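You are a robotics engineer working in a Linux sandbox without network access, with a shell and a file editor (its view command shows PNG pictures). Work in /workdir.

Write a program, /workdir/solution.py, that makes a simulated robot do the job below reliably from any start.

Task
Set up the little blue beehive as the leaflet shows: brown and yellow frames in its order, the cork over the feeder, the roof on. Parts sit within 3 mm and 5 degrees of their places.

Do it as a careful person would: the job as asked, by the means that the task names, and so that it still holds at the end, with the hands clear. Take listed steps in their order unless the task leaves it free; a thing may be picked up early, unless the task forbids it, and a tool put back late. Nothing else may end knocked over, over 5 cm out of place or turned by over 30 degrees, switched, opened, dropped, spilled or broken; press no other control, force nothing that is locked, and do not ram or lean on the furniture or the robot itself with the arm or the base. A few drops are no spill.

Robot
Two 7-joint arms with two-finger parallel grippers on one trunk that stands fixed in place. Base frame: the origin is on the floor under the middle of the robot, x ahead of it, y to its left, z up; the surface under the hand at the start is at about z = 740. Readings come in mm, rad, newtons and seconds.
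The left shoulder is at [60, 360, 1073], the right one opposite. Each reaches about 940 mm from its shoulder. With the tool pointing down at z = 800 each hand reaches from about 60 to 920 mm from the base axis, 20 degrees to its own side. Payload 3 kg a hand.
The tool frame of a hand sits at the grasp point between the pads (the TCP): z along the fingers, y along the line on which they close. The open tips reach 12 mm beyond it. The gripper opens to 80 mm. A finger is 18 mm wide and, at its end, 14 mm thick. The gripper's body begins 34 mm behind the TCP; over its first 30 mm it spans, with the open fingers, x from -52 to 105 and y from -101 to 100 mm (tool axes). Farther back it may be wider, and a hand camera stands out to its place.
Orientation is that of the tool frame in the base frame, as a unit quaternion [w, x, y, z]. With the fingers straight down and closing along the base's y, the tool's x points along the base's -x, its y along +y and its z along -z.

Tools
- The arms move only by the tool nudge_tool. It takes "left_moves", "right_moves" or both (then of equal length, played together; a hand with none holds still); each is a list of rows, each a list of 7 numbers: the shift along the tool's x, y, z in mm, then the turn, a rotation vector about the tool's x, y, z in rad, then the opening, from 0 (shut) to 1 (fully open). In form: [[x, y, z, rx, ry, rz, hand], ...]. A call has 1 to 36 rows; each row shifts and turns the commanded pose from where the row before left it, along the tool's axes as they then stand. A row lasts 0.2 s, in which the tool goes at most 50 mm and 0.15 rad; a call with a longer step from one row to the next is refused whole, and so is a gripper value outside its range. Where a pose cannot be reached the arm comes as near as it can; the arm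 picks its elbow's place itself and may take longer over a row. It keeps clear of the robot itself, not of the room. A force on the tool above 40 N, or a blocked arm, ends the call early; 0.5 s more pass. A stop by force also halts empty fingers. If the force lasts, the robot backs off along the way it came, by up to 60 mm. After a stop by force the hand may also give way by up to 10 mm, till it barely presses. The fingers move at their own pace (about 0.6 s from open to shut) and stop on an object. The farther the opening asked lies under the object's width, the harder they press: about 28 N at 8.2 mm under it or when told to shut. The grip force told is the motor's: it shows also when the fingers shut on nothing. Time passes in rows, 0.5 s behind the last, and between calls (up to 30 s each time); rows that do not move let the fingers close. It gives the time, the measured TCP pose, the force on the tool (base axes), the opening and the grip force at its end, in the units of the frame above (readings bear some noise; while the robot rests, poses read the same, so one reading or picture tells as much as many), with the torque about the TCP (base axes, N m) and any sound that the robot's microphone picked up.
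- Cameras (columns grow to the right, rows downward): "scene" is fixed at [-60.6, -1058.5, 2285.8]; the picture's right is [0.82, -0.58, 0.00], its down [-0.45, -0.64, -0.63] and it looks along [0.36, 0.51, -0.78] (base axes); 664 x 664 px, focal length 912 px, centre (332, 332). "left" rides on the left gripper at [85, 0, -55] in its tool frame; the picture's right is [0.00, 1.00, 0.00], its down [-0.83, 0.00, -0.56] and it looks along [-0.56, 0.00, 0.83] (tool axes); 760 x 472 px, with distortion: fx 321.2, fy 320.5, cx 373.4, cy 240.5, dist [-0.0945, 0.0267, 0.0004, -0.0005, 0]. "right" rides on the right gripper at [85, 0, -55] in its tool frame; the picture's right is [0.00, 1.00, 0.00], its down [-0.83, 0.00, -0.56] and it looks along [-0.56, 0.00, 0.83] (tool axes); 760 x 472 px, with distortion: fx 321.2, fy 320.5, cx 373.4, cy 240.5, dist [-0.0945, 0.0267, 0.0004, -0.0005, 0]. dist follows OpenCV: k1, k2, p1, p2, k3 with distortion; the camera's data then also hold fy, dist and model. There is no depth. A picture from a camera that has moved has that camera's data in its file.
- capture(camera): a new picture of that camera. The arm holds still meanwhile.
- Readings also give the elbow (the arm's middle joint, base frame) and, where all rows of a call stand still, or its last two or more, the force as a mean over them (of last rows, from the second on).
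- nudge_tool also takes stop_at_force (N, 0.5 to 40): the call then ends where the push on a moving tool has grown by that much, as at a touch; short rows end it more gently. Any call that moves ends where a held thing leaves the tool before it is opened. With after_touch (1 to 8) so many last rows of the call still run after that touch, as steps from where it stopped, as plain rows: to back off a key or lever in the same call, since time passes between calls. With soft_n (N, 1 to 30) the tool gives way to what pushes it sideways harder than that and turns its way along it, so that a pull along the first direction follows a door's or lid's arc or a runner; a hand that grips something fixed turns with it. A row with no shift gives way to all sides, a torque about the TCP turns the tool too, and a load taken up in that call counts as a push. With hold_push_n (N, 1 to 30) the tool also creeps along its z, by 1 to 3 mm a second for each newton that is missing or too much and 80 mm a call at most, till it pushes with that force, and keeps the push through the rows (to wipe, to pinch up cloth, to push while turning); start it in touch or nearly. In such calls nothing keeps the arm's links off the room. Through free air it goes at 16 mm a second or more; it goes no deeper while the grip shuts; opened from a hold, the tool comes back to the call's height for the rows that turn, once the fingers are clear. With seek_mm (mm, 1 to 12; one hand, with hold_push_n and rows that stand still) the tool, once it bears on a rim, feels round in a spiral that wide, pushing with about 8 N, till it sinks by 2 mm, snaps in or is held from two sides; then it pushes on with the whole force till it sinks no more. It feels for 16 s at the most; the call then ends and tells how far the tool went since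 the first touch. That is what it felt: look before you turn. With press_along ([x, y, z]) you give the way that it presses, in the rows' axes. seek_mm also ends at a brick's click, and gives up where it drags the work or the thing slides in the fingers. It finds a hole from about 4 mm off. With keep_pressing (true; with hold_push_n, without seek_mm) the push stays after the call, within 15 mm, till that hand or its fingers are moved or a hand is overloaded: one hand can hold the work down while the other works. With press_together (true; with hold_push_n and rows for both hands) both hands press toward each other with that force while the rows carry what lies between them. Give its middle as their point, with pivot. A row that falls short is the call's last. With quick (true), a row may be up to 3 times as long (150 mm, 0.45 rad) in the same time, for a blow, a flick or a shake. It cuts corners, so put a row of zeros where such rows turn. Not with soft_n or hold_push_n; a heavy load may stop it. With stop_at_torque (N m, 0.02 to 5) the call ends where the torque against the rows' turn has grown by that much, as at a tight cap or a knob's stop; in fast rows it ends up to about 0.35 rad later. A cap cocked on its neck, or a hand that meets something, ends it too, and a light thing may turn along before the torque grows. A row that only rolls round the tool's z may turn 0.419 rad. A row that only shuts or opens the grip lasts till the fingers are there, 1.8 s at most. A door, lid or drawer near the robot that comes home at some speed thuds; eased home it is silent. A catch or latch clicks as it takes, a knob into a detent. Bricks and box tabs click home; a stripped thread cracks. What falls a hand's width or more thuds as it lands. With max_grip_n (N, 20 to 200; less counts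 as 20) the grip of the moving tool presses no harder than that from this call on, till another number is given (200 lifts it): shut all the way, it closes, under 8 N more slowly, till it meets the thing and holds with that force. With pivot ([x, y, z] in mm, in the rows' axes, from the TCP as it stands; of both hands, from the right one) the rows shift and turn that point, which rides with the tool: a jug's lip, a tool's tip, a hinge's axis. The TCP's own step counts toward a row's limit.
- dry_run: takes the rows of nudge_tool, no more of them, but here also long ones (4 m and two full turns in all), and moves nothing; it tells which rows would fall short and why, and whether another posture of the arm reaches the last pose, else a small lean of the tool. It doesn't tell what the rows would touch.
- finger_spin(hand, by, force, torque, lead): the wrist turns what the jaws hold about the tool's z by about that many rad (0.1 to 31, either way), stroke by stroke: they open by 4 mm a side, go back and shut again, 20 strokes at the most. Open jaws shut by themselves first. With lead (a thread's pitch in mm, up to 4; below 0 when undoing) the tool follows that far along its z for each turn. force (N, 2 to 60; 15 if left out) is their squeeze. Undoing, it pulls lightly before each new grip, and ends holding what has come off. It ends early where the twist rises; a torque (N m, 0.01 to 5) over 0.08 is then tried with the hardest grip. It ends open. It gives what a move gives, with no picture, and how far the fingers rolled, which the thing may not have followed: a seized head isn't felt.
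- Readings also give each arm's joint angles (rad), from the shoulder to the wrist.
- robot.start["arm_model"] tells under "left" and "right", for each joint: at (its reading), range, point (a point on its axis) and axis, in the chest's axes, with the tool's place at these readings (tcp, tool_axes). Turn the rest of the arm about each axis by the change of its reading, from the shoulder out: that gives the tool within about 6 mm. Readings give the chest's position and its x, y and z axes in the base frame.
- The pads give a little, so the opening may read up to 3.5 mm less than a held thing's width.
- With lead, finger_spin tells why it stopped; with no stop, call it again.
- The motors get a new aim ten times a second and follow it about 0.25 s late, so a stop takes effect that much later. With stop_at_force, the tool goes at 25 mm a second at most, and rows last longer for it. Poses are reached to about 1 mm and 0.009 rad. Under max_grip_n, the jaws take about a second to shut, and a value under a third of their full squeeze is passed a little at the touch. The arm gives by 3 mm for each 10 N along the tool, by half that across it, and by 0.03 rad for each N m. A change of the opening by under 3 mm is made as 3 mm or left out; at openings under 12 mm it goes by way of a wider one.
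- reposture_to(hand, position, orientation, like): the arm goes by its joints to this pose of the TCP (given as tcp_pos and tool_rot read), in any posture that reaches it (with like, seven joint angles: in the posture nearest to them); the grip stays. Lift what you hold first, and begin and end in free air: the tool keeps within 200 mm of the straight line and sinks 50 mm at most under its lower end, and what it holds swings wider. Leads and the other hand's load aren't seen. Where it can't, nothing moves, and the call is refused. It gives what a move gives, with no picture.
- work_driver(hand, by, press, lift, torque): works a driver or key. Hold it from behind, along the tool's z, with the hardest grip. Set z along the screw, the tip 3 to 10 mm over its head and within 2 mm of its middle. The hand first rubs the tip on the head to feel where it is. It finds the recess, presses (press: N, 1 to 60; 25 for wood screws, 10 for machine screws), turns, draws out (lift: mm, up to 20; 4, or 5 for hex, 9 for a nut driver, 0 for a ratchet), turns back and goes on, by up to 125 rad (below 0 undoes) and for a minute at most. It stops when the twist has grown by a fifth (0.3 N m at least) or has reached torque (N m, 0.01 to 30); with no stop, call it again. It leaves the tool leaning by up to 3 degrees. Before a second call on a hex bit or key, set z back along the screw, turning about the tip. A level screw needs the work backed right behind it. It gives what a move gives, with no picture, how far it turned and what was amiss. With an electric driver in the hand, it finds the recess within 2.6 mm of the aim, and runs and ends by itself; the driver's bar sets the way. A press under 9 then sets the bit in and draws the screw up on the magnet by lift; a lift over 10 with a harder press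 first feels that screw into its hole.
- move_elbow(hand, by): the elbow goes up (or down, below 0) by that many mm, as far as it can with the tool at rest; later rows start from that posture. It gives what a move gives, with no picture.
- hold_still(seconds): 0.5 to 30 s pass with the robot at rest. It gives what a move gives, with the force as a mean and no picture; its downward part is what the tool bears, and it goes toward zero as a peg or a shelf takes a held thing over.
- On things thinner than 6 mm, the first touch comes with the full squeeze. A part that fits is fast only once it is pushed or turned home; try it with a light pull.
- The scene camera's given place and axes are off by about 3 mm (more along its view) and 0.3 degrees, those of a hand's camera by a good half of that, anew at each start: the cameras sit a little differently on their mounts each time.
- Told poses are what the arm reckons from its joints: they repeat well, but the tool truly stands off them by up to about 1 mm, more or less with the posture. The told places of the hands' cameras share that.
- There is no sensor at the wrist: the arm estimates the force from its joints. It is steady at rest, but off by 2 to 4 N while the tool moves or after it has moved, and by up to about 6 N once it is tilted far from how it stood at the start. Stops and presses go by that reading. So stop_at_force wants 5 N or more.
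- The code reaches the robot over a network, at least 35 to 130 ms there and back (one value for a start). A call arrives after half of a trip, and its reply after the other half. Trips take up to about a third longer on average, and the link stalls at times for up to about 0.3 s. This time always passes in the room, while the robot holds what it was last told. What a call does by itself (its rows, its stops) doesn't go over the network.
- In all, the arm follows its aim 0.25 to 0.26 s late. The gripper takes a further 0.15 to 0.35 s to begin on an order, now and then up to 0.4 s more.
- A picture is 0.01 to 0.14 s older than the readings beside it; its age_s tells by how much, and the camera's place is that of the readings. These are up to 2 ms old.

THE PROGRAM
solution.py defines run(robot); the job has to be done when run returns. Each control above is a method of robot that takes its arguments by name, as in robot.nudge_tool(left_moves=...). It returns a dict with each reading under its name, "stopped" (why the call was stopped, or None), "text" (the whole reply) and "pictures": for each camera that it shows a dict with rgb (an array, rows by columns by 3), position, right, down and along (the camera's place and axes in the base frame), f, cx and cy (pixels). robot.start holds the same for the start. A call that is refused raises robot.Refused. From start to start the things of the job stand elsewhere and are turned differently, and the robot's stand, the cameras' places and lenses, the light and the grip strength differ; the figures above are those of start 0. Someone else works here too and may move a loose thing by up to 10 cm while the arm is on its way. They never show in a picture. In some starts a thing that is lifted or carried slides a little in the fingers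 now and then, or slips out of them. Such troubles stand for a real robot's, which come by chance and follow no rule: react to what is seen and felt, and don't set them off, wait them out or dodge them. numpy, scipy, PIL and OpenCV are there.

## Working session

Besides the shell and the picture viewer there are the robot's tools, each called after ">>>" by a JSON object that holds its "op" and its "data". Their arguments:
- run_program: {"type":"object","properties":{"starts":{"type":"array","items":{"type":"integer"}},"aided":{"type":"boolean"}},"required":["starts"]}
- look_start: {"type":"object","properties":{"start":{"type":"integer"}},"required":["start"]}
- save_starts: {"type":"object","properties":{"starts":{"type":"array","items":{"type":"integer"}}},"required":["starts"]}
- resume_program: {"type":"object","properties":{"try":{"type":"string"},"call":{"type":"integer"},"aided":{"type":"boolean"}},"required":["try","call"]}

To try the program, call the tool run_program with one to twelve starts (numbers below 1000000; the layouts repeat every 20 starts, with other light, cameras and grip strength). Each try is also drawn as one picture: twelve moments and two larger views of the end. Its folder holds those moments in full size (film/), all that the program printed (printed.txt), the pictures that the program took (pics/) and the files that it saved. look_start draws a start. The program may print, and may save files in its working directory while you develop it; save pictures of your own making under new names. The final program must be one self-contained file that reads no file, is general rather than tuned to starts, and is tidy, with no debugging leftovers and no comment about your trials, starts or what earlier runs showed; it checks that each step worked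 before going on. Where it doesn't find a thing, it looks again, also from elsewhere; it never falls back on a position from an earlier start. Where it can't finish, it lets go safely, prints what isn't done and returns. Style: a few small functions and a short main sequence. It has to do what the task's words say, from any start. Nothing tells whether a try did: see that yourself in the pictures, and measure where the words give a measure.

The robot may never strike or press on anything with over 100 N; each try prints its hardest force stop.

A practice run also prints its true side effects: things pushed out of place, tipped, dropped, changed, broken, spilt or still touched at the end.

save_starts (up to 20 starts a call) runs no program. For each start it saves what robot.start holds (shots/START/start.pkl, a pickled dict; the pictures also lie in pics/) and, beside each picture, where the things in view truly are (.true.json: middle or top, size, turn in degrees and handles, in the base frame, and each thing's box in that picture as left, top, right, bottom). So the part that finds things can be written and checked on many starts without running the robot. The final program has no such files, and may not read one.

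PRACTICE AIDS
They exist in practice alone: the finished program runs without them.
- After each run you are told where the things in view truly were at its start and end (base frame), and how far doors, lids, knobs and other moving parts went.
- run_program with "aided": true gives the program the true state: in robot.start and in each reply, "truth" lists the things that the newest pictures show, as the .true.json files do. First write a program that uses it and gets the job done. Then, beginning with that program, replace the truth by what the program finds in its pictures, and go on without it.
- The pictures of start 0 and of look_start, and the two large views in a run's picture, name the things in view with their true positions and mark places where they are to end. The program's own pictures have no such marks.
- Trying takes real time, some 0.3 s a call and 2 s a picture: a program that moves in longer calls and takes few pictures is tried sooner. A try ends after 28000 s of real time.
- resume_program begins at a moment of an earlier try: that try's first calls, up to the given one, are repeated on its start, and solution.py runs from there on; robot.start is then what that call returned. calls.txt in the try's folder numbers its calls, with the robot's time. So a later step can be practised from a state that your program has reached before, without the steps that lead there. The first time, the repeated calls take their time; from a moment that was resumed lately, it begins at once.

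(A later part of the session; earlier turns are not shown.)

```bash
cd /workdir; cat src/f_job.py
```

```text
# ---------------------------------------------------------------- the job

ON_THE_MAT = np.array([3, 3, 0.7, 0.1, 0.1, 1.2])
IN_THE_FINGERS = np.array([2, 0.7, 2, 0.7, 1.5, 0.7])
AIM_OFFSETS = [(0, 0), *[r * turn(Z, a)[:2, 0] for r in (1.2, 2.4) for a in (180, 0, 90, 270, 45, 225, 135, 315)]]


def off_seat(part, rise=0):
    """The part's pose in the axes of its seat, or of a place some way above that."""
    errors = [inv(part.base.place @ shift(z=rise) @ part.seat) @ part.place @ turned for turned in part.turns]
    return min(errors, key=lambda error: gap(HERE, error)[1])


def seated(part):
    error = off_seat(part)
    offset = apply(error, part.shape.middle)[0] - part.shape.middle
    return np.linalg.norm(offset) < 3.2 and (angle(error[:3, 2], Z) < 8 if part.round else gap(HERE, error)[1] < 4)


class Job:
    def __init__(self, robot):
        self.arms = Arm(robot, "left"), Arm(robot, "right")
        self.hive, self.board = Thing("hive", HIVE, ANY), Thing("board", BOARD, ANY)
        self.parts = unpack(self.hive)
        self.hive_moved = False
        self.holder, self.held, self.source = None, None, None

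    def others(self, thing):
        return [(t.shape, t.place) for t in (self.hive, self.board, *self.parts) if t is not thing and t.place is not None]

    def note(self, thing, place):
        """Notes where a thing is; what is fitted to the hive goes with it."""
        for part in self.parts:
            if thing is self.hive and part.fitted:
                part.place = place @ inv(thing.place) @ part.place
        thing.place = place

    def use(self, arm):
        """Sends the other arm out of the way."""
        for other in self.arms:
            if other is not arm and not other.parked:
                other.travel(other.home)
        return arm

    # ------------------------------------------------------------ finding things

    def overview(self, arm, attempt):
        """Two views of an arm's half of the table, from other places at each attempt."""
        views = []
        for y in (400, 130):
            x, yaw = ((570, 0), (480, 20), (650, -20))[attempt % 3]
            self.use(arm).travel(shift(x, y * arm.side, 1090) @ turn(Z, yaw) @ turn(Y, 14) @ DOWN)
            views.append(arm.look())
        return views

    def look_around(self, arm, target, height, yaws):
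        views = []
        for yaw in yaws:
            self.use(arm).travel(arm.vantage(target, height, yaw))
            views.append(arm.look())
        return views

    def look_at(self, thing, attempt=0):
        """Two close views of a thing; the hive is measured too if it is near."""
        arm = min(self.arms, key=lambda a: np.linalg.norm(a.shoulder - thing.middle) + 100 * a.parked)
        height = max(950, thing.heights.max() + 100)
        views = self.look_around(arm, thing.middle, height, np.array([-45, 45]) + 25 * (attempt % 2) * arm.side)
        if np.linalg.norm(thing.middle - self.hive.middle) < 150:
            self.follow_base(thing, views)
        return views

    def survey(self):
        """Finds everything that is to be handled."""
        sides = self.find_hive()
        self.find_frames(sides[self.arms[1]])
        for part in sorted(self.parts, key=lambda part: -part.shape.radius):
            if part.place is None:
                self.find(part, sides.get)

    def find_hive(self):
        """Finds the hive, and learns on it how each camera sits on its mount. Gives each arm's overview."""
        for attempt in range(4):
            sides = {arm: self.overview(arm, attempt) for arm in self.arms}
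            views = [some[1] for some in sides.values()]
            guesses = scatter(self.hive, HERE, views, [], np.array([(450, -300), (950, 300)]))
            guesses[:, 2, 3] = MAT
            self.note(self.hive, recognise(self.hive, guesses, views, [], 2 * ON_THE_MAT).place)
            self.hive_moved = not all(self.calibrate(arm, sides[arm]) for arm in reversed(self.arms))
            if not self.hive_moved:
                return sides
        raise Trouble("the hive was not found")

    def calibrate(self, arm, earlier):
        views = self.look_around(arm, self.hive.middle, 1010, np.array([50, -20, -90]) * arm.side)
        inside = [(part.shape, part.place) for part in self.parts if part.fitted]
        mount, place = calibrate(self.hive.place, views, inside)
        if min(rate(self.hive, place, [view], inside).quality for view in views) < STILL_THERE:
            return False
        arm.mount = mount
        self.note(self.hive, place)
        for view in earlier:
            view.camera = view.told @ mount
        return True

    def find_frames(self, views):
        """Finds the board with its rack. The three frames in it that look the most yellow are the yellow ones."""
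        def hue(slot):
            bar = apply(slot, np.linspace((-40, 0, 91), (40, 0, 91), 20))
            return np.median([(sample(v.hsv, pixel)[0] + 90) % 360 for v in views for pixel in v.project(bar) if v.covers(pixel)])

        self.board.place = self.hive.place @ shift(41)
        if not self.follow(self.board, views, ON_THE_MAT / 2):
            guesses = jitter(self.board.place, ON_THE_MAT * (15, 15, 0, 0, 0, 5), count=4000)
            self.board.place = recognise(self.board, guesses, views, self.others(self.board), ON_THE_MAT).place
        slots = sorted(self.board.place @ RACK_SLOTS, key=hue)
        slots = [slot for kind in (slots[:3], slots[3:]) for slot in sorted(kind, key=lambda slot: -slot[1, 3])]
        for frame, slot in zip([part for part in self.parts if part.shape is FRAME], slots):
            frame.place = slot

    def find(self, part, views_of, fallen=False):
        """Searches the table for a part, the big ones' or the small ones' half first."""
        matches = []
        for arm in self.arms[::1 if part.shape.radius > 100 else -1]:
            ends = sorted((-100 * arm.side, 700 * arm.side))
            matches.append(search(part, views_of(arm), self.others(part), np.c_[(330, 950), ends], fallen))
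            if matches[-1].quality > FOUND:
                break
        part.place = best_of(matches).place

    def follow(self, thing, views, spread, frame=None, least=STILL_THERE, glimpse=GLIMPSE):
        """Measures a thing near where it was. Tells whether it is still there, as far as can be seen."""
        match = track(thing, views, self.others(thing), spread, frame)
        if match.quality > least:
            self.note(thing, match.place)
        return match.quality > STILL_THERE or match.shown < glimpse

    def follow_base(self, part, views):
        if not self.follow(self.hive, views, ON_THE_MAT, least=BEYOND_DOUBT, glimpse=5 * GLIMPSE):
            self.hive_moved = True
            raise Trouble("the hive is not where it was")
        if part.base is not self.hive and part.base.fitted:
            self.follow(part.base, views, ON_THE_MAT / 2)

    def locate(self, part):
        """Measures a part from two sides, and tells whether it was found. If it is gone, it is
        searched for nearby, then all over the table."""
        for attempt in range(9):
            views, others = self.look_at(part, attempt), self.others(part)
            match = best_of([recognise(part, jitter(part.place, part.play), views, others, part.play, resting=True),
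                             search(part, views, others, around(part, 25))])
            if match.quality > FOUND:
                part.place = match.place
                return True
            tumbled = jitter(part.place, np.repeat([12, 24], 3), shift(*part.middle), 20000)
            match = best_of([recognise(part, tumbled, views, others, part.play, resting=True),
                             search(part, views, others, around(part, 120), fallen=True)])
            if match.quality > FOUND and attempt % 3 < 2:
                part.place = match.place
            else:
                self.find(part, lambda arm: self.overview(arm, attempt), fallen=attempt > 0)
        return False

    def sits(self, part):
        """Looks whether a part that was let go is in its seat."""
        match = track(part, self.look_at(part), self.others(part), part.play / 2)
        if match.quality > STILL_THERE:
            part.place = match.place
        return match.quality > STILL_THERE and seated(part)

    # ------------------------------------------------------------ moving things

    def plan(self, part):
        for plan in islice(plans(self.arms, part, part.place, self.others(part)), 60):
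            poses = [(plan.pick.arm, plan.pick.tool), (plan.put.arm, plan.put.tool)]
            if plan.relay:
                poses += [(plan.pick.arm, giving_pose(plan)), (plan.put.arm, plan.relay.tool)]
            if all(self.use(arm).reaches(tool) for arm, tool in poses):
                return plan
        return None

    def seize(self, part, hold, tool):
        """Takes a last look from close by and shuts the fingers on a part."""
        arm, before = hold.arm, part.place
        arm.opening = opening_for(hold.grip, 4.5)
        arm.travel(tool @ APPROACH)
        if not self.follow(part, [arm.look()], part.play / 2) or gap(before, part.place)[0] > 6:
            raise Trouble(f"the {part.name} is not where it was")
        tool = shift(*(part.place - before)[:3] @ inv(before) @ tool[:, 3]) @ tool
        arm.move(tool @ APPROACH, tool, touch=12)
        if gap(arm.tool, tool)[0] > 3:
            raise Trouble(f"the fingers met something beside the {part.name}")
        arm.grip(0)
        if arm.width < 1 or not -5 < arm.width - hold.grip.width < 4:
            raise Trouble(f"the fingers missed the {part.name}")
        askew = untwist(inv(arm.tool) @ part.place @ hold.turned @ hold.grip.pose)
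        self.holder, self.held = arm, twist(askew * (IN_THE_FINGERS > 1)) @ inv(hold.grip.pose)

    def lift(self, part, pick):
        self.use(pick.arm)
        self.seize(part, pick, pick.tool)
        self.source = pick.arm.tool @ self.held
        if not pick.arm.move(raised(pick.arm.tool), pace=25):
            raise Trouble(f"the {part.name} did not come up with the fingers")

    def sight(self, part):
        """Measures a part in the fingers, and gives the views."""
        arm = self.holder
        views, part.place = [arm.look()], arm.tool @ self.held
        if arm.width < 1:
            raise Trouble(f"the {part.name} has slipped out of the fingers")
        self.follow(part, views, IN_THE_FINGERS, arm.tool)
        self.held = inv(arm.tool) @ part.place
        return views

    def hand_over(self, part, plan):
        giver = self.holder
        giver.travel(giving_pose(plan))
        self.sight(part)
        self.seize(part, plan.relay, part.place @ plan.relay.turned @ plan.relay.grip.pose)
        self.source = None
        giver.release()
        giver.move(giver.tool @ shift(z=-60))
        self.use(self.holder)

    def put(self, part, hold):
        """Lowers a part by feel from stop to stop, aiming anew at each. Where it catches, it tries a little to the side."""
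        def tool_at(stop, offset=(0, 0)):
            return part.base.place @ shift(*offset) @ stop @ seat @ inv(self.held)

        arm, seat, stops = hold.arm, part.seat @ hold.turned, [*part.stops, shift(z=hold.rise or -1)]
        arm.travel(tool_at(stops[0]))
        self.follow_base(part, self.sight(part))
        for above, below in zip(stops, stops[1:]):
            offsets, lean = list(AIM_OFFSETS), np.zeros(2)
            for _ in range(8):
                offset = offsets.pop(np.argmin([np.hypot(*o) - 0.4 * np.dot(o, lean) for o in offsets]))
                arm.move(tool_at(above, offset), touch=15)
                arm.move(tool_at(below, offset), touch=8)
                self.follow_base(part, self.sight(part))
                error = off_seat(part, max(below[2, 3], 0))
                if (apply(error, part.shape.bounds) - part.shape.bounds)[:, 2].max() < part.slack:
                    break
                lean = unit(error[:2, 2] + 1e-9)
                arm.move(shift(z=3) @ arm.tool)
            else:
                raise Trouble(f"the {part.name} does not go in")
        arm.release()
        self.holder, part.place = None, part.base.place @ seat

    def set_down(self, part):
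        """Lays a part back where it came from, or else on a clear spot."""
        arm = self.use(self.holder)
        arm.move(raised(arm.tool))
        self.sight(part)
        spot = clear_spot(arm, part, self.board.place, self.others(part)) if self.source is None else self.source
        arm.travel(shift(z=110) @ spot @ inv(self.held))
        self.sight(part)
        arm.move(*[shift(z=z) @ spot @ inv(self.held) for z in (110, -3)], touch=8)

    def let_go(self, part):
        """Frees both hands, after setting down what is still held."""
        for arm in sorted(self.arms, key=lambda arm: arm is self.holder):
            if arm is self.holder:
                with suppress(Trouble):
                    self.set_down(part)
                part.place = arm.tool @ self.held
                if arm.width < 1:
                    part.place = shift(z=tops(part.middle[None, :2], self.others(part))[0] - part.heights.min()) @ part.place
            if arm.opening == 0:
                arm.release()
        self.holder = None

    def unwedge(self, part):
        """Gets a part out of a tight spot: lifted if any grip is free, or else dragged."""
        others = self.others(part)
        for pick in free_picks(holds(self.arms, part, part.place, 14), others):
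            if self.use(pick.arm).reaches(pick.tool):
                self.lift(part, pick)
                self.source = None
                return self.let_go(part)
        for arm, tool, way in drags(self.arms, part, others):
            self.use(arm).grip(0)
            arm.travel(shift(z=15) @ tool)
            arm.move(shift(z=-15) @ tool, touch=6)
            arm.move(shift(*way) @ arm.tool, pace=8, press=5)
            part.place = shift(*way) @ part.place
            return arm.move(raised(arm.tool))
        raise Trouble(f"no hand can get at the {part.name}")

    def bring(self, part):
        """One attempt to bring a part from where it lies to its seat."""
        plan = self.plan(part)
        if plan is None:
            return self.unwedge(part)
        self.lift(part, plan.pick)
        if plan.relay:
            self.hand_over(part, plan)
        self.put(part, plan.put)
        part.fitted = self.sits(part)

    def install(self, part):
        """Tries until a part is seen to sit in its place."""
        for _ in range(10):
            try:
                if self.hive_moved:
                    self.find_hive()
                if not self.locate(part):
                    break
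                if seated(part):
                    part.fitted = self.sits(part)
                else:
                    self.bring(part)
                if part.fitted:
                    return
            except Trouble as trouble:
                print(f"Setback: {trouble}.")
                self.let_go(part)
        raise Trouble(f"the {part.name} could not be put in its place")


def run(robot):
    job = Job(robot)
    try:
        job.survey()
        for part in job.parts:
            job.install(part)
        print("The hive is set up.")
    except (Trouble, robot.Refused) as trouble:
        print(f"Stopped: {trouble}. Not done: {', '.join(part.name for part in job.parts if not part.fitted)}.")
    with suppress(Trouble, robot.Refused):
        job.use(None)
```

```bash
cd /workdir; cat dev/debug.py; cat dev/build.sh; cat dev/sub.py; cat dev/lg; cat dev/st.py; cat dev/vpng.py; cat dev/resume.py; ls runs
```

```text
# ---- development logging
import pickle, time, traceback
np.set_printoptions(suppress=True, precision=1, linewidth=200)
_LOG = open('log.txt', 'w'); _TRUTH = []; _T0 = time.time(); _N = [0]; _STATE = {}
_NAME = {'feeder': 'hive feeder', 'cork': 'cork bung', 'roof': 'hive roof', 'hive': 'hive body', 'brown frame': 'brown comb frame', 'yellow frame': 'yellow foundation frame', 'board': 'hive parts board'}
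def _log(*a): print(f'{time.time()-_T0:4.0f}s #{_N[0]}', *a, file=_LOG, flush=True)
def _err(t):
    c = [t.middle - x['centre'] for x in _TRUTH if x['name'] == _NAME.get(t.name, t.name) and 'centre' in x]
    return 'err ' + str(min(c, key=np.linalg.norm).round(1)) if c else ''
def _shot(view, items, label):
    px = [view.project(apply(p, view.edges_of(t.shape, p, _STATE['job'].others(t))[0])) for t, p in items]
    im = np.ascontiguousarray((255 * (np.clip(view.rgb, 0, 255) / 255) ** .8).astype(np.uint8)[:, :, ::-1])
    for q, col in zip(px, ((255, 0, 255), (0, 255, 0), (255, 255, 0))):
        for a in q: cv2.circle(im, tuple(np.int32(a * 16)), 12, col, -1, cv2.LINE_AA, 4)
    cv2.putText(im, f'{view.n} {label}', (5, 22), 0, .7, (0, 255, 255), 2)
    cv2.imwrite(f'v{view.n:03d}.jpg', im)
class _Robot:
    def __init__(s, r): s.r = r; s.start = r.start; s.Refused = r.Refused; s.pics = 0
    def __getattr__(s, k):
        def f(**kw):
            out = getattr(s.r, k)(**kw); _N[0] += 1
            if k == 'capture': _TRUTH[:] = out.get('truth', []); s.pics += 1; _STATE['pic'] = out['pictures'][kw['camera']]
            if k == 'nudge_tool' and out['stopped']: _log('   STOP', out['stopped'].replace('the force on the tool changed by as much as was asked', 'touch').split(';')[0], kw.get('stop_at_force'))
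            if k == 'nudge_tool' and 'short' in out['text']: _log('   SHORT', [l for l in out['text'].split('\n') if 'short' in l])
            if k == 'nudge_tool' and 'sound' in out['text']: _log('   SOUND', [l for l in out['text'].split('\n') if 'sound' in l])
            if k == 'dry_run' and 'short' in out['text']: _log('   dry', out['text'][:150])
            if k == 'reposture_to': _log('   REPOSTURE', out[kw['hand'] + '_joint angles'])
            return out
        return f
def _wrap(cls, name, after=None, before=None):
    f = getattr(cls, name)
    def g(s, *a, **k):
        if before: before(s, *a, **k)
        try: r = f(s, *a, **k)
        except Trouble as e:
            if not hasattr(e, 'told'): _log('TROUBLE in', name, str(e)[:110]); e.told = 1
            raise
        if after: after(s, r, *a, **k)
        return r
    setattr(cls, name, g)
def _all(j): return (j.hive, j.board, *j.parts)
def _look(s, v):
    v.n = s.robot.pics; _STATE['views'] = (_STATE.get('views', []) + [v])[-2:]
    job = _STATE['job']; pic = dict(_STATE['pic']); pic['rgb'] = cv2.imencode('.png', pic['rgb'])[1]
    pickle.dump(dict(pic=pic, mount=s.mount, tool=s.tool, width=s.width, call=_N[0], truth=list(_TRUTH), arm=s.name, joints=s.reading[s.name + '_joint angles'], places=[t.place for t in _all(job)]), open(f'v{v.n:03d}.pkl', 'wb'))
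_wrap(Arm, 'look', _look)
_wrap(Arm, 'unwind', before=lambda s: _log('   UNWIND', s.name, s.reading[s.name + '_joint angles'], s.tool[:3, 3]))
def _q(s, t, views): m = rate(t, t.place, views, s.others(t)); return f'q{m.quality:.2f}/{m.shown:.0f}'
def _pre(s, t, *a, **k): _STATE['before'] = t.middle
def _follow(s, r, t, views, *a, **k):
    if t.name != 'hive' or not r or rate(t, t.place, views, s.others(t)).quality < .4 or np.linalg.norm(t.middle - _STATE['before']) > 1.5: _log(f'   v{views[-1].n} follow', t.name, '' if r else 'FALSE', _q(s, t, views), 'moved', t.middle - _STATE['before'], _err(t))
    if (t.name != 'hive' and not t.fitted) or not r:
        for v in views: _shot(v, [(t, t.place), (s.hive, s.hive.place)], 'follow ' + t.name)
_wrap(Job, 'follow', _follow, _pre)
def _locate(tag):
    def f(s, r, t):
        vs = _STATE['views']; e = untwist(off_seat(t)); _log(f'v{vs[-1].n} {tag}', t.name, '' if r else 'FALSE', _q(s, t, vs), t.middle, 'tilt', round(angle(t.place[:3, 2], Z)), _err(t), e if np.linalg.norm(e[:3]) < 40 else '')
        for v in vs: _shot(v, [(t, t.place), (s.hive, s.hive.place)], tag + ' ' + t.name)
    return f
_wrap(Job, 'locate', _locate('LOCATE')); _wrap(Job, 'sits', _locate('SITS'))
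def _dump(s, name): pickle.dump(dict(call=_N[0], places=[t.place for t in _all(s)], fitted=[t.fitted for t in _all(s)], mounts=[a.mount for a in s.arms], postures=[a.posture for a in s.arms]), open(name, 'wb'))
def _survey(s, r):
    _log('SURVEY', s.hive.place[:3, 3], s.board.place[:3, 3], [untwist(a.mount) for a in s.arms])
    pickle.dump([t.place for t in _all(s)], open('places.pkl', 'wb')); _STATE['surveyed'] = 1
_wrap(Job, 'survey', _survey)
_wrap(Job, 'install', before=lambda s, t: _dump(s, f'state{s.parts.index(t)}.pkl'))
_wrap(Job, 'find', lambda s, r, t, v, **k: _log('FIND', t.name, t.middle, round(angle(t.place[:3, 2], Z))) if 'surveyed' in _STATE else 0)
_cal = Job.calibrate
_wrap(Job, 'calibrate', lambda s, r, a, e: _log('  CAL', a.name, r, _q(s, s.hive, _STATE['views'])))
_wrap(Job, 'find_hive', lambda s, r, *a: _log('FIND hive', s.hive.place[:3, 3]) if 'surveyed' in _STATE else 0)
def _show(h): return f"{h.arm.name[0]} c{h.cost:.1f} at{(h.grip.pose[:3,3]).round()} w{h.grip.width} tilt{angle(h.tool[:3,2],-Z):.0f} wr{h.arm.wrist(h.tool)[1]:.0f} st{h.arm.stretch(h.tool):.0f} rise{h.rise}"
_wrap(Job, 'plan', lambda s, p, t: _log('  PLAN', _show(p.pick), '>', _show(p.put), 'RELAY' if p.relay else '') if p else _log('  NO PLAN'))
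_wrap(Job, 'unwedge', lambda s, r, t: _log('  UNWEDGED', t.middle))
_wrap(Job, 'set_down', lambda s, r, t: _log('  SET DOWN', t.middle))
_wrap(Job, 'seize', lambda s, r, t, h, *a: _log('  SEIZED width', h.arm.width, 'q3', h.arm.reading[h.arm.name + '_joint angles'][:3]))
_off_seat = off_seat
def off_seat(part, rise=None):
    e = _off_seat(part, rise or 0)
    if rise is not None:
        a = _STATE['job'].holder; top = apply(e, part.shape.bounds[-1] * Z)[0] - part.shape.bounds[-1] * Z
        _log(f'     at{rise:.0f}', untwist(e), 'top', top[:2], 'high', round((apply(e, part.shape.bounds) - part.shape.bounds)[:, 2].max(), 1), 'F', a.reading[a.name + '_ft_force'])
    return e
for _n in ('put', 'lift', 'hand_over', 'let_go'): _wrap(Job, _n)
_init = Job.__init__
def _job(s, r): _init(s, r); _STATE['job'] = s
Job.__init__ = _job
_run = run
def run(robot):
    try: _run(_Robot(robot))
    except Exception: _log(traceback.format_exc()); raise
    _log('END', sum(p.fitted for p in _STATE['job'].parts))
cd /workdir; if [ "$1" = final ]; then cat src/*.py > solution.py; else cat src/*.py dev/debug.py $1 > solution.py; fi; python3 -c "import ast;ast.parse(open('solution.py').read())"; wc -l solution.py
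def sub(f,*pairs):
    f='/workdir/src/'+f if '/' not in f else f
    s=open(f).read()
    for a,b in pairs:
        assert a in s,(f,a)
        s=s.replace(a,b)
    open(f,'w').write(s)
#!/bin/bash
# lg RUN [from-regex] [lines] [exclude-regex]
awk -v p="${2:-.}" '$0~p{f=1} f' /workdir/runs/$1/log.txt | sed -E 's/ +/ /g; s/\[ /[/g; s/ \]/]/g; s/stopped in //; s/^ ?[0-9]+s //; s/entrance //; s/queen cell //; s/ frame/F/; s/ hand\)/)/' | grep -vE "${4:-^$}" | cut -c1-150 | head -${3:-60}
from lib import *
import pickle,glob
def load(run,n):
    d=pickle.load(open(f'/workdir/runs/{run}/v{n:03d}.pkl','rb'))
    if d['pic']['rgb'].ndim<3: d['pic']['rgb']=cv2.imdecode(d['pic']['rgb'],1)
    global _P
    try: _P
    except NameError:
        hive=Thing('hive',HIVE,ANY); _P=(hive,Thing('board',BOARD,ANY),unpack(hive))
    hive,board,parts=_P
    for t,p in zip((hive,board,*parts),d['places']): t.place=p
    v=View(d['pic'],d['mount'],hand_bodies(d['tool'],d['width'])[:3]); v.d=d
    return v,hive,board,parts
def oth(t,hive,board,parts): return [(x.shape,x.place) for x in (hive,board,*parts) if x is not t and x.place is not None]
"vpng.py RUN cols scale n n n... -> /tmp/t.jpg (overlay if there is one, raw with suffix r)"
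import sys,pickle,cv2,os
fs=[]
for n in sys.argv[4:]:
    raw=n.endswith('r'); n=int(n.rstrip('r')); f=f'/workdir/runs/{sys.argv[1]}/v{n:03d}'
    if raw or not os.path.exists(f+'.jpg'):
        im=pickle.load(open(f+'.pkl','rb'))['pic']['rgb']; im=cv2.imdecode(im,1) if im.ndim<3 else im
        im=im[:,:,::-1].copy(); cv2.putText(im,str(n),(5,22),0,.7,(0,255,255),2); cv2.imwrite(f'/tmp/r{n}.png',im); fs.append(f'/tmp/r{n}.png')
    else: fs.append(f+'.jpg')
os.system(f'python3 /workdir/dev/tile.py /tmp/t.jpg {sys.argv[2]} {sys.argv[3]} '+' '.join(fs))
"usage: resume.py RUN K  -> builds solution.py that goes on at part K; prints the call to resume at"
import sys,pickle,os,base64
raw=open(f'/workdir/runs/{sys.argv[1]}/state{sys.argv[2]}.pkl','rb').read(); d=pickle.loads(raw)
open('/tmp/resume_extra.py','w').write(f'''
import base64
_SAVED = pickle.loads(base64.b64decode({base64.b64encode(raw)!r}))
def _restore(s):
    for t, p, f in zip(_all(s), _SAVED['places'], _SAVED['fitted']): t.place, t.fitted = p, f
    for a, m, q in zip(s.arms, _SAVED['mounts'], _SAVED['postures']): a.mount, a.posture, a.opening = m, q, a.width
    _N[0] = _SAVED['call']; _STATE['surveyed'] = 1
Job.survey = _restore
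_install = Job.install
Job.install = lambda s, p: None if p.fitted else _install(s, p)
''')
os.system('sh /workdir/dev/build.sh /tmp/resume_extra.py'); print('call',d['call'])
002_start3
003_start3
004_start7
005_start7
006_start0
006_start14
007_start10
007_start15
007_start16
007_start3
007_start6
007_start9
008_start7
009_start3
009_start7
010_start7
011_start0
011_start14
011_start15
011_start3
011_start6
011_start7
012_start0
012_start1
012_start13
012_start14
012_start15
012_start2
012_start3
012_start4
012_start5
012_start6
```

```bash
cd /workdir; cat dev/mkhand.py dev/thand.py dev/t9.py dev/puts.py; ls dev
```

```text
"collects in-hand views: (run, part name, [view numbers], held)"
from st import *
import re
out=[]
for f in sorted(glob.glob('/workdir/runs/01[12]*/log.txt')):
    run=f.split('/')[3]; cur=None
    for l in open(f):
        if 'SEIZED' in l: cur=[]
        elif cur is not None and (m:=re.search(r'v(\d+) follow (.*?) +(FALSE)? *q([\d.]+)/(\d+) moved \[(.*?)\] err \[(.*?)\]',l)) and m[2]==name:
            cur.append((int(m[1]),np.array(m[6].split(),float),np.array(m[7].split(),float)))
        elif re.search('STOP|SITS|TROUBLE|LOCATE',l):
            if cur: out.append((run,name,cur))
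            cur=None
        if m:=re.search(r'LOCATE (.*?) +(FALSE)? *q',l): name=m[1]
data=[]
for run,name,cur in out:
    n,mv,err=cur[0]
    try: v,hive,board,parts=load(run,n+1)
    except FileNotFoundError: continue
    tool=pickle.load(open(f'/workdir/runs/{run}/v{n:03d}.pkl','rb'))['tool']
    k=min([i for i,p in enumerate(parts) if p.name==name],key=lambda i:np.linalg.norm(parts[i].middle-tool[:3,3]))
    if np.linalg.norm(parts[k].middle-tool[:3,3])>70 or np.linalg.norm(err)>3.2: print('skip',run,name,n,err); continue
    data.append((run,k,[c[0] for c in cur],inv(tool)@parts[k].place))
pickle.dump(data,open('/tmp/hand.pkl','wb')); print(len(data))
from st import *
import collections,time
from multiprocessing import Pool
data=pickle.load(open('/tmp/hand.pkl','rb')); ks=eval(sys.argv[1])
def one(a):
    run,k,ns,held=a; out=[]; rng=np.random.default_rng(ns[0])
    for j,n in enumerate(ns):
        v,hive,board,parts=load(run,n); t=parts[k]; tool=v.d['tool']; o=oth(t,hive,board,parts)
        tr=[np.array(x['centre']) for x in v.d['truth'] if 'centre' in x]
        for slide in (0,5) if j==0 else (0,):
            t.place=ref=tool@held; mid=t.middle; c=min(tr,key=lambda c:np.linalg.norm(c-mid))
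            t.place=shift(z=slide)@tool@twist(rng.normal(size=6)*(.8,.2,.6,.2,.6,.2))@held
            m=track(t,[v],o,IN_THE_FINGERS,tool,(2,4,6) if j==0 else (),STILL_THERE if j==0 else 0); p=m.place if m.quality>STILL_THERE else t.place
            e=np.linalg.norm(apply(p,t.shape.bounds)-apply(ref,t.shape.bounds),axis=1).max() if not t.round else np.linalg.norm(apply(p,t.shape.bounds*Z)-apply(ref,t.shape.bounds*Z),axis=1).max()
            out.append((t.name[:6] if k not in range(2,8) else 'frame',min(j,2),slide,e,m.quality,run,n))
    return out
with Pool(2) as p: R=sum(p.map(one,[d for d in data if d[1] in ks]),[])
G=collections.defaultdict(list)
for r in R: G[r[:3]].append(r[3:5])
for k,v in sorted(G.items()):
    v=np.array(v); print(k,len(v),'med %.1f'%np.median(v[:,0]),'>4:',(v[:,0]>4).sum(),'>8:',(v[:,0]>8).sum(),'q',np.percentile(v[:,1],[10,50]))
print([(r[5][-7:],r[6],r[2],round(r[3])) for r in R if r[3]>8][:20])
from st import *
from multiprocessing import Pool
data=pickle.load(open('/tmp/hand.pkl','rb'))
def one(a):
    run,k,ns,held=a; rng=np.random.default_rng(ns[0]); n=ns[0]
    v,hive,board,parts=load(run,n); t=parts[k]; tool=v.d['tool']; o=oth(t,hive,board,parts)
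    t.place=ref=tool@held; mid=t.middle; c=min([np.array(x['centre']) for x in v.d['truth'] if 'centre' in x],key=lambda c:np.linalg.norm(c-mid))
    t.place=tool@twist(rng.normal(size=6)*(.8,.2,.6,.2,.6,.2))@held
    m=track(t,[v],o,IN_THE_FINGERS,tool,(2,4,6),STILL_THERE); p=m.place if m.quality>STILL_THERE else t.place
    e=np.linalg.norm(apply(p,t.shape.bounds)-apply(ref,t.shape.bounds),axis=1).max()
    err=apply(p,t.shape.middle)[0]-c
    if e>4: print(run,n,k,'q%.2f'%m.quality,'ref q%.2f'%rate(t,ref,[v],o).quality,'err',err,'tilt',untwist(swing(Z,p[:3,2]))[3:5],'| ref err',mid-c,untwist(swing(Z,ref[:3,2]))[3:5],'lean',round(angle(tool[:3,2],-Z)))
    return np.r_[err,untwist(swing(Z,p[:3,2]))[3:5],angle(tool[:3,2],-Z)]
with Pool(2) as p: R=np.array(p.map(one,[d for d in data if d[1] in range(2,8)]))
print(R.mean(0),R.std(0))
import re,glob,sys,collections
R=collections.defaultdict(list)
for f in sorted(glob.glob(f'/workdir/runs/{sys.argv[1]}*/log.txt')):
    cur=None;seq='';stop=0
    for l in open(f):
        if 'LOCATE' in l: cur=re.search(r'LOCATE (.*?) +(FALSE)? *q',l)[1].replace('brown ','').replace('yellow ',''); seq=''; stop=0
        elif 'STOP' in l and 'touch 8' in l: stop=1
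        elif m:=re.search(r' at(-?\d+) \[.*high (-?[\d.]+)',l): seq+=(f'T{float(m[2]):.0f}' if stop else ('.' if float(m[2])<2.2 else f'h{float(m[2]):.0f}')); stop=0
        elif 'SITS' in l: R[cur].append(seq+('X' if 'FALSE' in l else '')); seq=''
        elif 'not go in' in l: R[cur].append('NOGO'); seq=''
for k,v in R.items(): print(k,dict(collections.Counter(v)))
base.py
build.sh
debug.py
det.py
det2.py
dims.py
lg
lib.py
meas.py
mkhand.py
mont.py
plan.py
puts.py
resume.py
src_011
st.py
sub.py
t.py
t1.py
t2.py
t3.py
t4.py
t5.py
t6.py
t7.py
t8.py
t9.py
thand.py
tile.py
truth.py
vpng.py
```

```bash
cd /workdir/dev; python3 puts.py 012; ./lg 012_start14 "LOCATE brown" 70; 
```

```text
feeder {'..': 9, '.T1': 1}
feeder lid {'..': 9, '.T-1': 1}
frame {'..': 41, '.T0': 1, '.h3.': 1, '.T3T14T3.': 1, '..X': 1, '': 1, 'NOGO': 4, '.h4.': 1, '.T6.': 1, 'h2.h2.': 1, '.T5.': 2, '.T5T2': 1, 'h4.T6.': 1, 'h2..': 1}
entrance gate {'.T1': 2, '.T0': 3, '..': 3}
crown board {'..': 6, '.T15T14T3': 1, '.T2': 1}
cork {'..': 5, '.T-0': 1, '..X': 1, '': 1, '.T-1': 1}
queen cell plug {'..': 6, '.T5T6T7T7T6T6.': 1, '.T6T6T6T6T6.': 1, 'NOGO': 1}
roof {'..': 6, '..X': 1}
#81 v28 LOCATE brownF q0.51/783 [795. -153.9 803.] tilt 0 err [0. 1.1 -0.] 
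#83 PLAN r c1.6 at[-2. 0. 98.] w16 tilt14 wr-61 st637 rise0 > r c2.0 at[-2. 0. 98.] w16 tilt14 wr-83 st694 rise0 
#86 v29 follow brownF q0.52/181 moved [0.6 0.8 0.2] err [0.6 1.8 0.2]
#88 SEIZED width 15.5 q3 [-0.058, 0.874, 0.428]
#91 v30 follow brownF q0.44/199 moved [0.8 0.2 -0.5] err [1.2 0.3 -0.2]
#94 v31 follow brownF q0.45/139 moved [-1.4 0.2 0.6] err [0.3 0.8 -0.4]
#94 at18 [-0.8 0.5 0.5 0.1 -0. 0.1] top [-0.8 0.5] high 0.5 F [1.0, 1.0, 1.2]
#97 v32 follow brownF q0.52/80 moved [0.2 -0. 0.2] err [0.5 0.9 -0.4]
#97 at0 [0.3 -0.4 0.5 0.1 -0.2 0.2] top [-0. -0.4] high 0.8 F [2.0, 2.2, 2.4]
#104 v34 SITS brownF q0.39/843 [705.5 130. 823.] tilt 0 err [0.5 1. -0.] [0.4 0.1 -0.1 0.1 0. -0.2]
#109 v36 LOCATE brownF q0.48/827 [794.9 -194. 802.9] tilt 0 err [-0.1 1. -0.1] 
#111 PLAN r c1.2 at[1. 0. 97.] w16 tilt7 wr-58 st654 rise0 > r c0.8 at[1. 0. 97.] w16 tilt7 wr-79 st677 rise0 
#114 v37 follow brownF q0.46/183 moved [0.2 0.3 0.] err [0.1 1.2 -0.1]
#116 SEIZED width 15.5 q3 [-0.028, 0.869, 0.335]
#119 v38 follow brownF q0.45/199 moved [1.1 0.1 -0.5] err [1.5 0.4 -1.2]
#122 v39 follow brownF q0.44/149 moved [-0.6 0.2 0.2] err [0.8 0.2 -0.8]
#122 at18 [-0. 1.4 0.2 0.3 -0.1 -0.1] top [-0.3 0.9] high 0.4 F [0.2, 0.2, -1.4]
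#125 v40 follow brownF q0.51/83 moved [0.4 0. 0.3] err [1.1 0.3 -0.8]
#125 at0 [0.3 -1. 0. -0.3 -0.4 -0.2] top [-0.4 -0.5] high 0.5 F [0.0, 0.6, 2.8]
#131 v42 SITS brownF q0.37/823 [705. 67.7 823.] tilt 0 err [1. 1.7 0.] [0.2 -0.2 -0.2 0.2 -0.1 -0.1]
#135 v44 LOCATE brownF q0.48/795 [795. -233.9 802.8] tilt 0 err [0. 1.1 -0.2] 
#137 PLAN r c1.1 at[-1. 0. 97.] w16 tilt7 wr-55 st646 rise0 > r c3.1 at[-1. 0. 97.] w16 tilt7 wr-77 st661 rise8 
#140 v45 follow brownF q0.57/182 moved [0.6 0.6 0.2] err [0.6 1.7 -0.1]
#142 SEIZED width 15.5 q3 [-0.087, 0.841, 0.332]
#145 v46 follow brownF FALSE q0.10/194 moved [0. 0. 0.] err [0.5 0. 4.9]
#148 v47 follow brownF q0.33/136 moved [13.2 -0.1 -3.4] err [14.5 0.1 1.2]
#148 at18 [26.1 -0.8 -1.3 0. -15.9 0.1] top [1.1 -0.9] high 14.6 F [0.5, 0.1, -2.4]
#151 STOP row 2 (right): touch 8
#152 v48 follow brownF q0.38/176 moved [-22.7 0.2 12.8] err [-15.1 -0.1 12.7]
#152 at18 [-32.2 -0.5 70.5 -0.1 11.6 0.] top [-13.9 -0.3] high 82.2 F [-0.7, 0.8, 0.7]
#155 STOP row 1 (right): touch 8
#156 v49 follow brownF q0.31/182 moved [-0.5 -0.3 1.1] err [-18.6 0.5 10.5]
#156 at18 [0.6 -0.9 83.3 -0. -0.2 -0.3] top [0.3 -0.9] high 83.5 F [0.0, -0.4, 1.0]
#159 STOP row 1 (right): touch 8
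#160 v50 follow brownF q0.34/181 moved [0.7 -0.2 -0.3] err [-18. -0.4 10.]
#160 at18 [0.5 0.2 82.9 -0. -0.5 0.5] top [-0.3 0.2] high 83.3 F [1.5, 0.2, 2.2]
#163 STOP row 1 (right): touch 8
#164 v51 follow brownF q0.43/169 moved [-13.1 0.1 -0.9] err [-31.3 0.2 8.9]
#164 at18 [-14.2 -0.3 81.7 -0. -0.1 -0.] top [-14.4 -0.3] high 81.9 F [0.4, 2.5, 1.4]
#167 STOP row 1 (right): touch 8
#168 v52 follow brownF q0.32/169 moved [0.6 -0.3 0.4] err [-31.3 0.5 9.6]
#168 at18 [1.2 1.2 83.5 0.1 -0.7 0.1] top [0. 1.1] high 84.3 F [1.1, 0.6, 4.0]
#171 STOP row 1 (right): touch 8
#172 v53 follow brownF q0.42/168 moved [-1.4 0.1 1.7] err [-32.1 0.3 11.1]
#172 at18 [-2. -1.1 86. 0.1 1.2 0.2] top [-0. -1.2] high 87.3 F [0.8, 0.7, 2.2]
#175 STOP row 1 (right): touch 8
#176 v54 follow brownF q0.33/168 moved [3.5 -0.1 2.2] err [-29.2 1. 13.]
#176 at18 [7. -0.4 86.9 -0. -2.7 -0.3] top [2.7 -0.3] high 89.6 F [0.4, 2.5, -0.3]
#177 TROUBLE in put the brownF does not go in
#179 v55 follow brownF q0.33/140 moved [-0.1 -0. -0.2] err [-29.6 0.7 12.8]
#181 v56 follow brownF q0.44/140 moved [-1.1 -0.2 0.6] err [-29.8 0.2 14.4]
#182 STOP row 2 (right): touch 8
#182 SET DOWN [795.2 -233.8 913.4]
#197 FIND brownF [825.5 -495. 754.] 83
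#211 FIND brownF [513.9 427.2 769.1] 79
#225 FIND brownF [772.8 -468.2 789.7] 29
#239 FIND brownF [520.5 430.4 771.9] 80
#253 FIND brownF [873.4 -204.2 759.] 91
#267 FIND brownF [727.5 -331.2 879.] 25
#281 FIND brownF [820.5 -485.3 760.9] 83
#295 FIND brownF [513.9 431.2 767.5] 71
#309 FIND brownF [563.9 172.4 792.] 5
#309 v110 LOCATE brownF FALSE q0.25/571 [563.9 172.4 792.] tilt 5 err [-141.1 43.4 -31.] 
#309 TROUBLE in install the brownF could not be put in its place
#310 END 4
```

```bash
cd /workdir/runs; for d in 011_* 012_*; do echo "== $d"; grep -A4 -E "TROUBLE" $d/log.txt | grep -E "TROUBLE|LOCATE|FIND" | sed -E 's/ +/ /g' | cut -c1-140 | head -6; done; sed -n 1,12p 012_start0/printed.txt
```

```text
== 011_start0
1124s #315 TROUBLE in install the entrance gate could not be seated
== 011_start14
 572s #144 TROUBLE in carry the brown frame did not come up with the fingers
 588s #150 v47 LOCATE brown frame q0.42/978 [ 795.3 -234.3 802.9] tilt 0 err [ 0.3 0.7 -0.1] 
 797s #258 TROUBLE in put the yellow frame does not go in
 821s #266 v78 LOCATE yellow frame q0.49/964 [ 796.1 -313.3 802.7] tilt 1 err [ 0.1 0.7 -0.3] 
1044s #369 TROUBLE in seize the fingers met something beside the entrance gate
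1095s #381 v108 LOCATE entrance gate q0.61/693 [ 634.8 -416.3 752.9] tilt 84 err [-0.2 0.7 -1.1] 
== 011_start15
 528s #124 TROUBLE in put the brown frame does not go in
 609s #143 FIND brown frame [ 820.7 -412.5 758.7] 82
 687s #157 FIND brown frame [549.8 271.5 783.7] 23
 994s #213 TROUBLE in locate the brown frame was not found
1111s #231 FIND brown frame [ 880.1 -246.8 756.1] 130
1159s #240 FIND brown frame [ 637.4 -413.1 792.4] 14
== 011_start3
 922s #310 TROUBLE in put the entrance gate does not go in
 956s #318 v92 LOCATE entrance gate q0.53/723 [493. 0.6 747.7] tilt 84 err [ 0. -1.4 -2.3] 
1230s #519 TROUBLE in put the entrance gate does not go in
1337s #531 v113 LOCATE entrance gate q0.59/822 [473.2 29.1 745. ] tilt 75 err [ 0.2 0.1 -0. ] 
1419s #614 TROUBLE in carry the entrance gate did not come up with the fingers
1507s #624 v120 LOCATE entrance gate q0.50/1109 [424. -34.1 750.7] tilt 90 err [-0. -0.1 -0.3] 
== 011_start6
 329s #33 TROUBLE in seize the feeder is not where it was
 394s #41 v17 LOCATE feeder q0.62/1579 [ 638.3 -262.4 788.9] tilt 1 err [ 1.3 -0.4 -0.1] 
 996s #326 TROUBLE in put the hive is not where it was
1022s #334 v101 LOCATE crown board q0.58/3214 [590.7 218.5 766.9] tilt 0 err [ 0.7 -0.5 -0.1] 
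1305s #465 TROUBLE in put the queen cell plug does not go in
1330s #473 v138 LOCATE queen cell plug q0.48/302 [ 526.6 -388.6 763.7] tilt 1 err [0.6 0.4 0.7] 
== 011_start7
 385s #61 TROUBLE in seize the feeder lid is not where it was
 422s #69 v25 LOCATE feeder lid q0.74/1878 [416.7 -89.5 753.6] tilt 0 err [-0.3 -0.5 0.6] 
 952s #362 TROUBLE in put the crown board does not go in
 976s #370 v109 LOCATE crown board q0.64/3186 [515.1 412.4 765.7] tilt 9 err [-0.9 -0.6 -1.3] 
== 012_start0
1006s #168 TROUBLE in put the right arm stopped short (stopped in row 6 (right hand): the held thing left the tool; the commanded pose i
1008s #170 TROUBLE in set_down the yellow frame has slipped out of the fingers
1160s #185 FIND yellow frame [621.6 312.4 754.4] 91
1317s #199 FIND yellow frame [622.3 312.8 749.4] 86
1487s #213 FIND yellow frame [558.9 396.7 760.2] 83
1656s #227 FIND yellow frame [464.8 58.6 789.9] 7
== 012_start1
== 012_start13
1112s #201 TROUBLE in seize the yellow frame is not where it was
1138s #205 v63 LOCATE yellow frame q0.53/823 [ 796.4 -222.9 802.6] tilt 1 err [ 1.4 2.1 -0.4] 
1471s #260 TROUBLE in unwedge no hand can get at the yellow frame
1510s #264 v81 LOCATE yellow frame q0.49/637 [706.3 152. 823.6] tilt 3 err [1.3 4. 0.6] [0.5 5.7 0.6 3. 0. 0.2]
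1629s #264 TROUBLE in unwedge no hand can get at the yellow frame
1660s #268 v83 LOCATE yellow frame q0.47/642 [706.1 152. 823.7] tilt 3 err [1.1 4. 0.7] [ 0.5 5.7 0.7 3.1 -0. 0.2]
== 012_start14
1062s #177 TROUBLE in put the brown frame does not go in
2308s #309 TROUBLE in install the brown frame could not be put in its place
== 012_start15
 844s #123 TROUBLE in put the brown frame does not go in
 983s #179 TROUBLE in put the brown frame does not go in
2110s #481 TROUBLE in seize the queen cell plug is not where it was
2128s #485 v143 LOCATE queen cell plug q0.47/296 [ 621.2 -314.1 774.5] tilt 8 err [ 0.2 -1.1 -0.5] 
2138s #490 TROUBLE in seize the queen cell plug is not where it was
2156s #494 v146 LOCATE queen cell plug q0.50/286 [ 620.9 -313. 774.4] tilt 4 err [-0.1 0. -0.6] 
== 012_start2
 975s #167 TROUBLE in lift the yellow frame did not come up with the fingers
 977s #169 TROUBLE in set_down the yellow frame has slipped out of the fingers
1000s #175 v56 LOCATE yellow frame q0.53/889 [ 842.9 -325.3 803.4] tilt 1 err [-0.1 -0.3 0.4] 
1098s #217 TROUBLE in put the yellow frame does not go in
1680s #407 TROUBLE in lift the queen cell plug did not come up with the fingers
1682s #409 TROUBLE in set_down the queen cell plug has slipped out of the fingers
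== 012_start3
== 012_start4
 711s #62 TROUBLE in lift the feeder lid did not come up with the fingers
 712s #64 TROUBLE in set_down the feeder lid has slipped out of the fingers
 734s #70 v24 LOCATE feeder lid q0.69/1878 [ 579.3 -202.3 765.4] tilt 1 err [ 0.3 -0.3 0.4] 
1174s #213 TROUBLE in lift the yellow frame did not come up with the fingers
1176s #215 TROUBLE in set_down the yellow frame has slipped out of the fingers
1206s #221 v68 LOCATE yellow frame q0.53/874 [ 792.8 -314.9 803.7] tilt 1 err [0.8 0.1 0.7] 
== 012_start5
1652s #386 TROUBLE in put the queen cell plug does not go in
2443s #572 TROUBLE in install the roof could not be put in its place
== 012_start6
Setback: the right arm stopped short (stopped in row 6 (right hand): the held thing left the tool; the commanded pose is now the measured one).
Setback: no hand can get at the yellow frame.
Stopped: the yellow frame could not be put in its place. Not done: yellow frame, yellow frame, yellow frame, entrance gate, crown board, cork, queen cell plug, roof.
```

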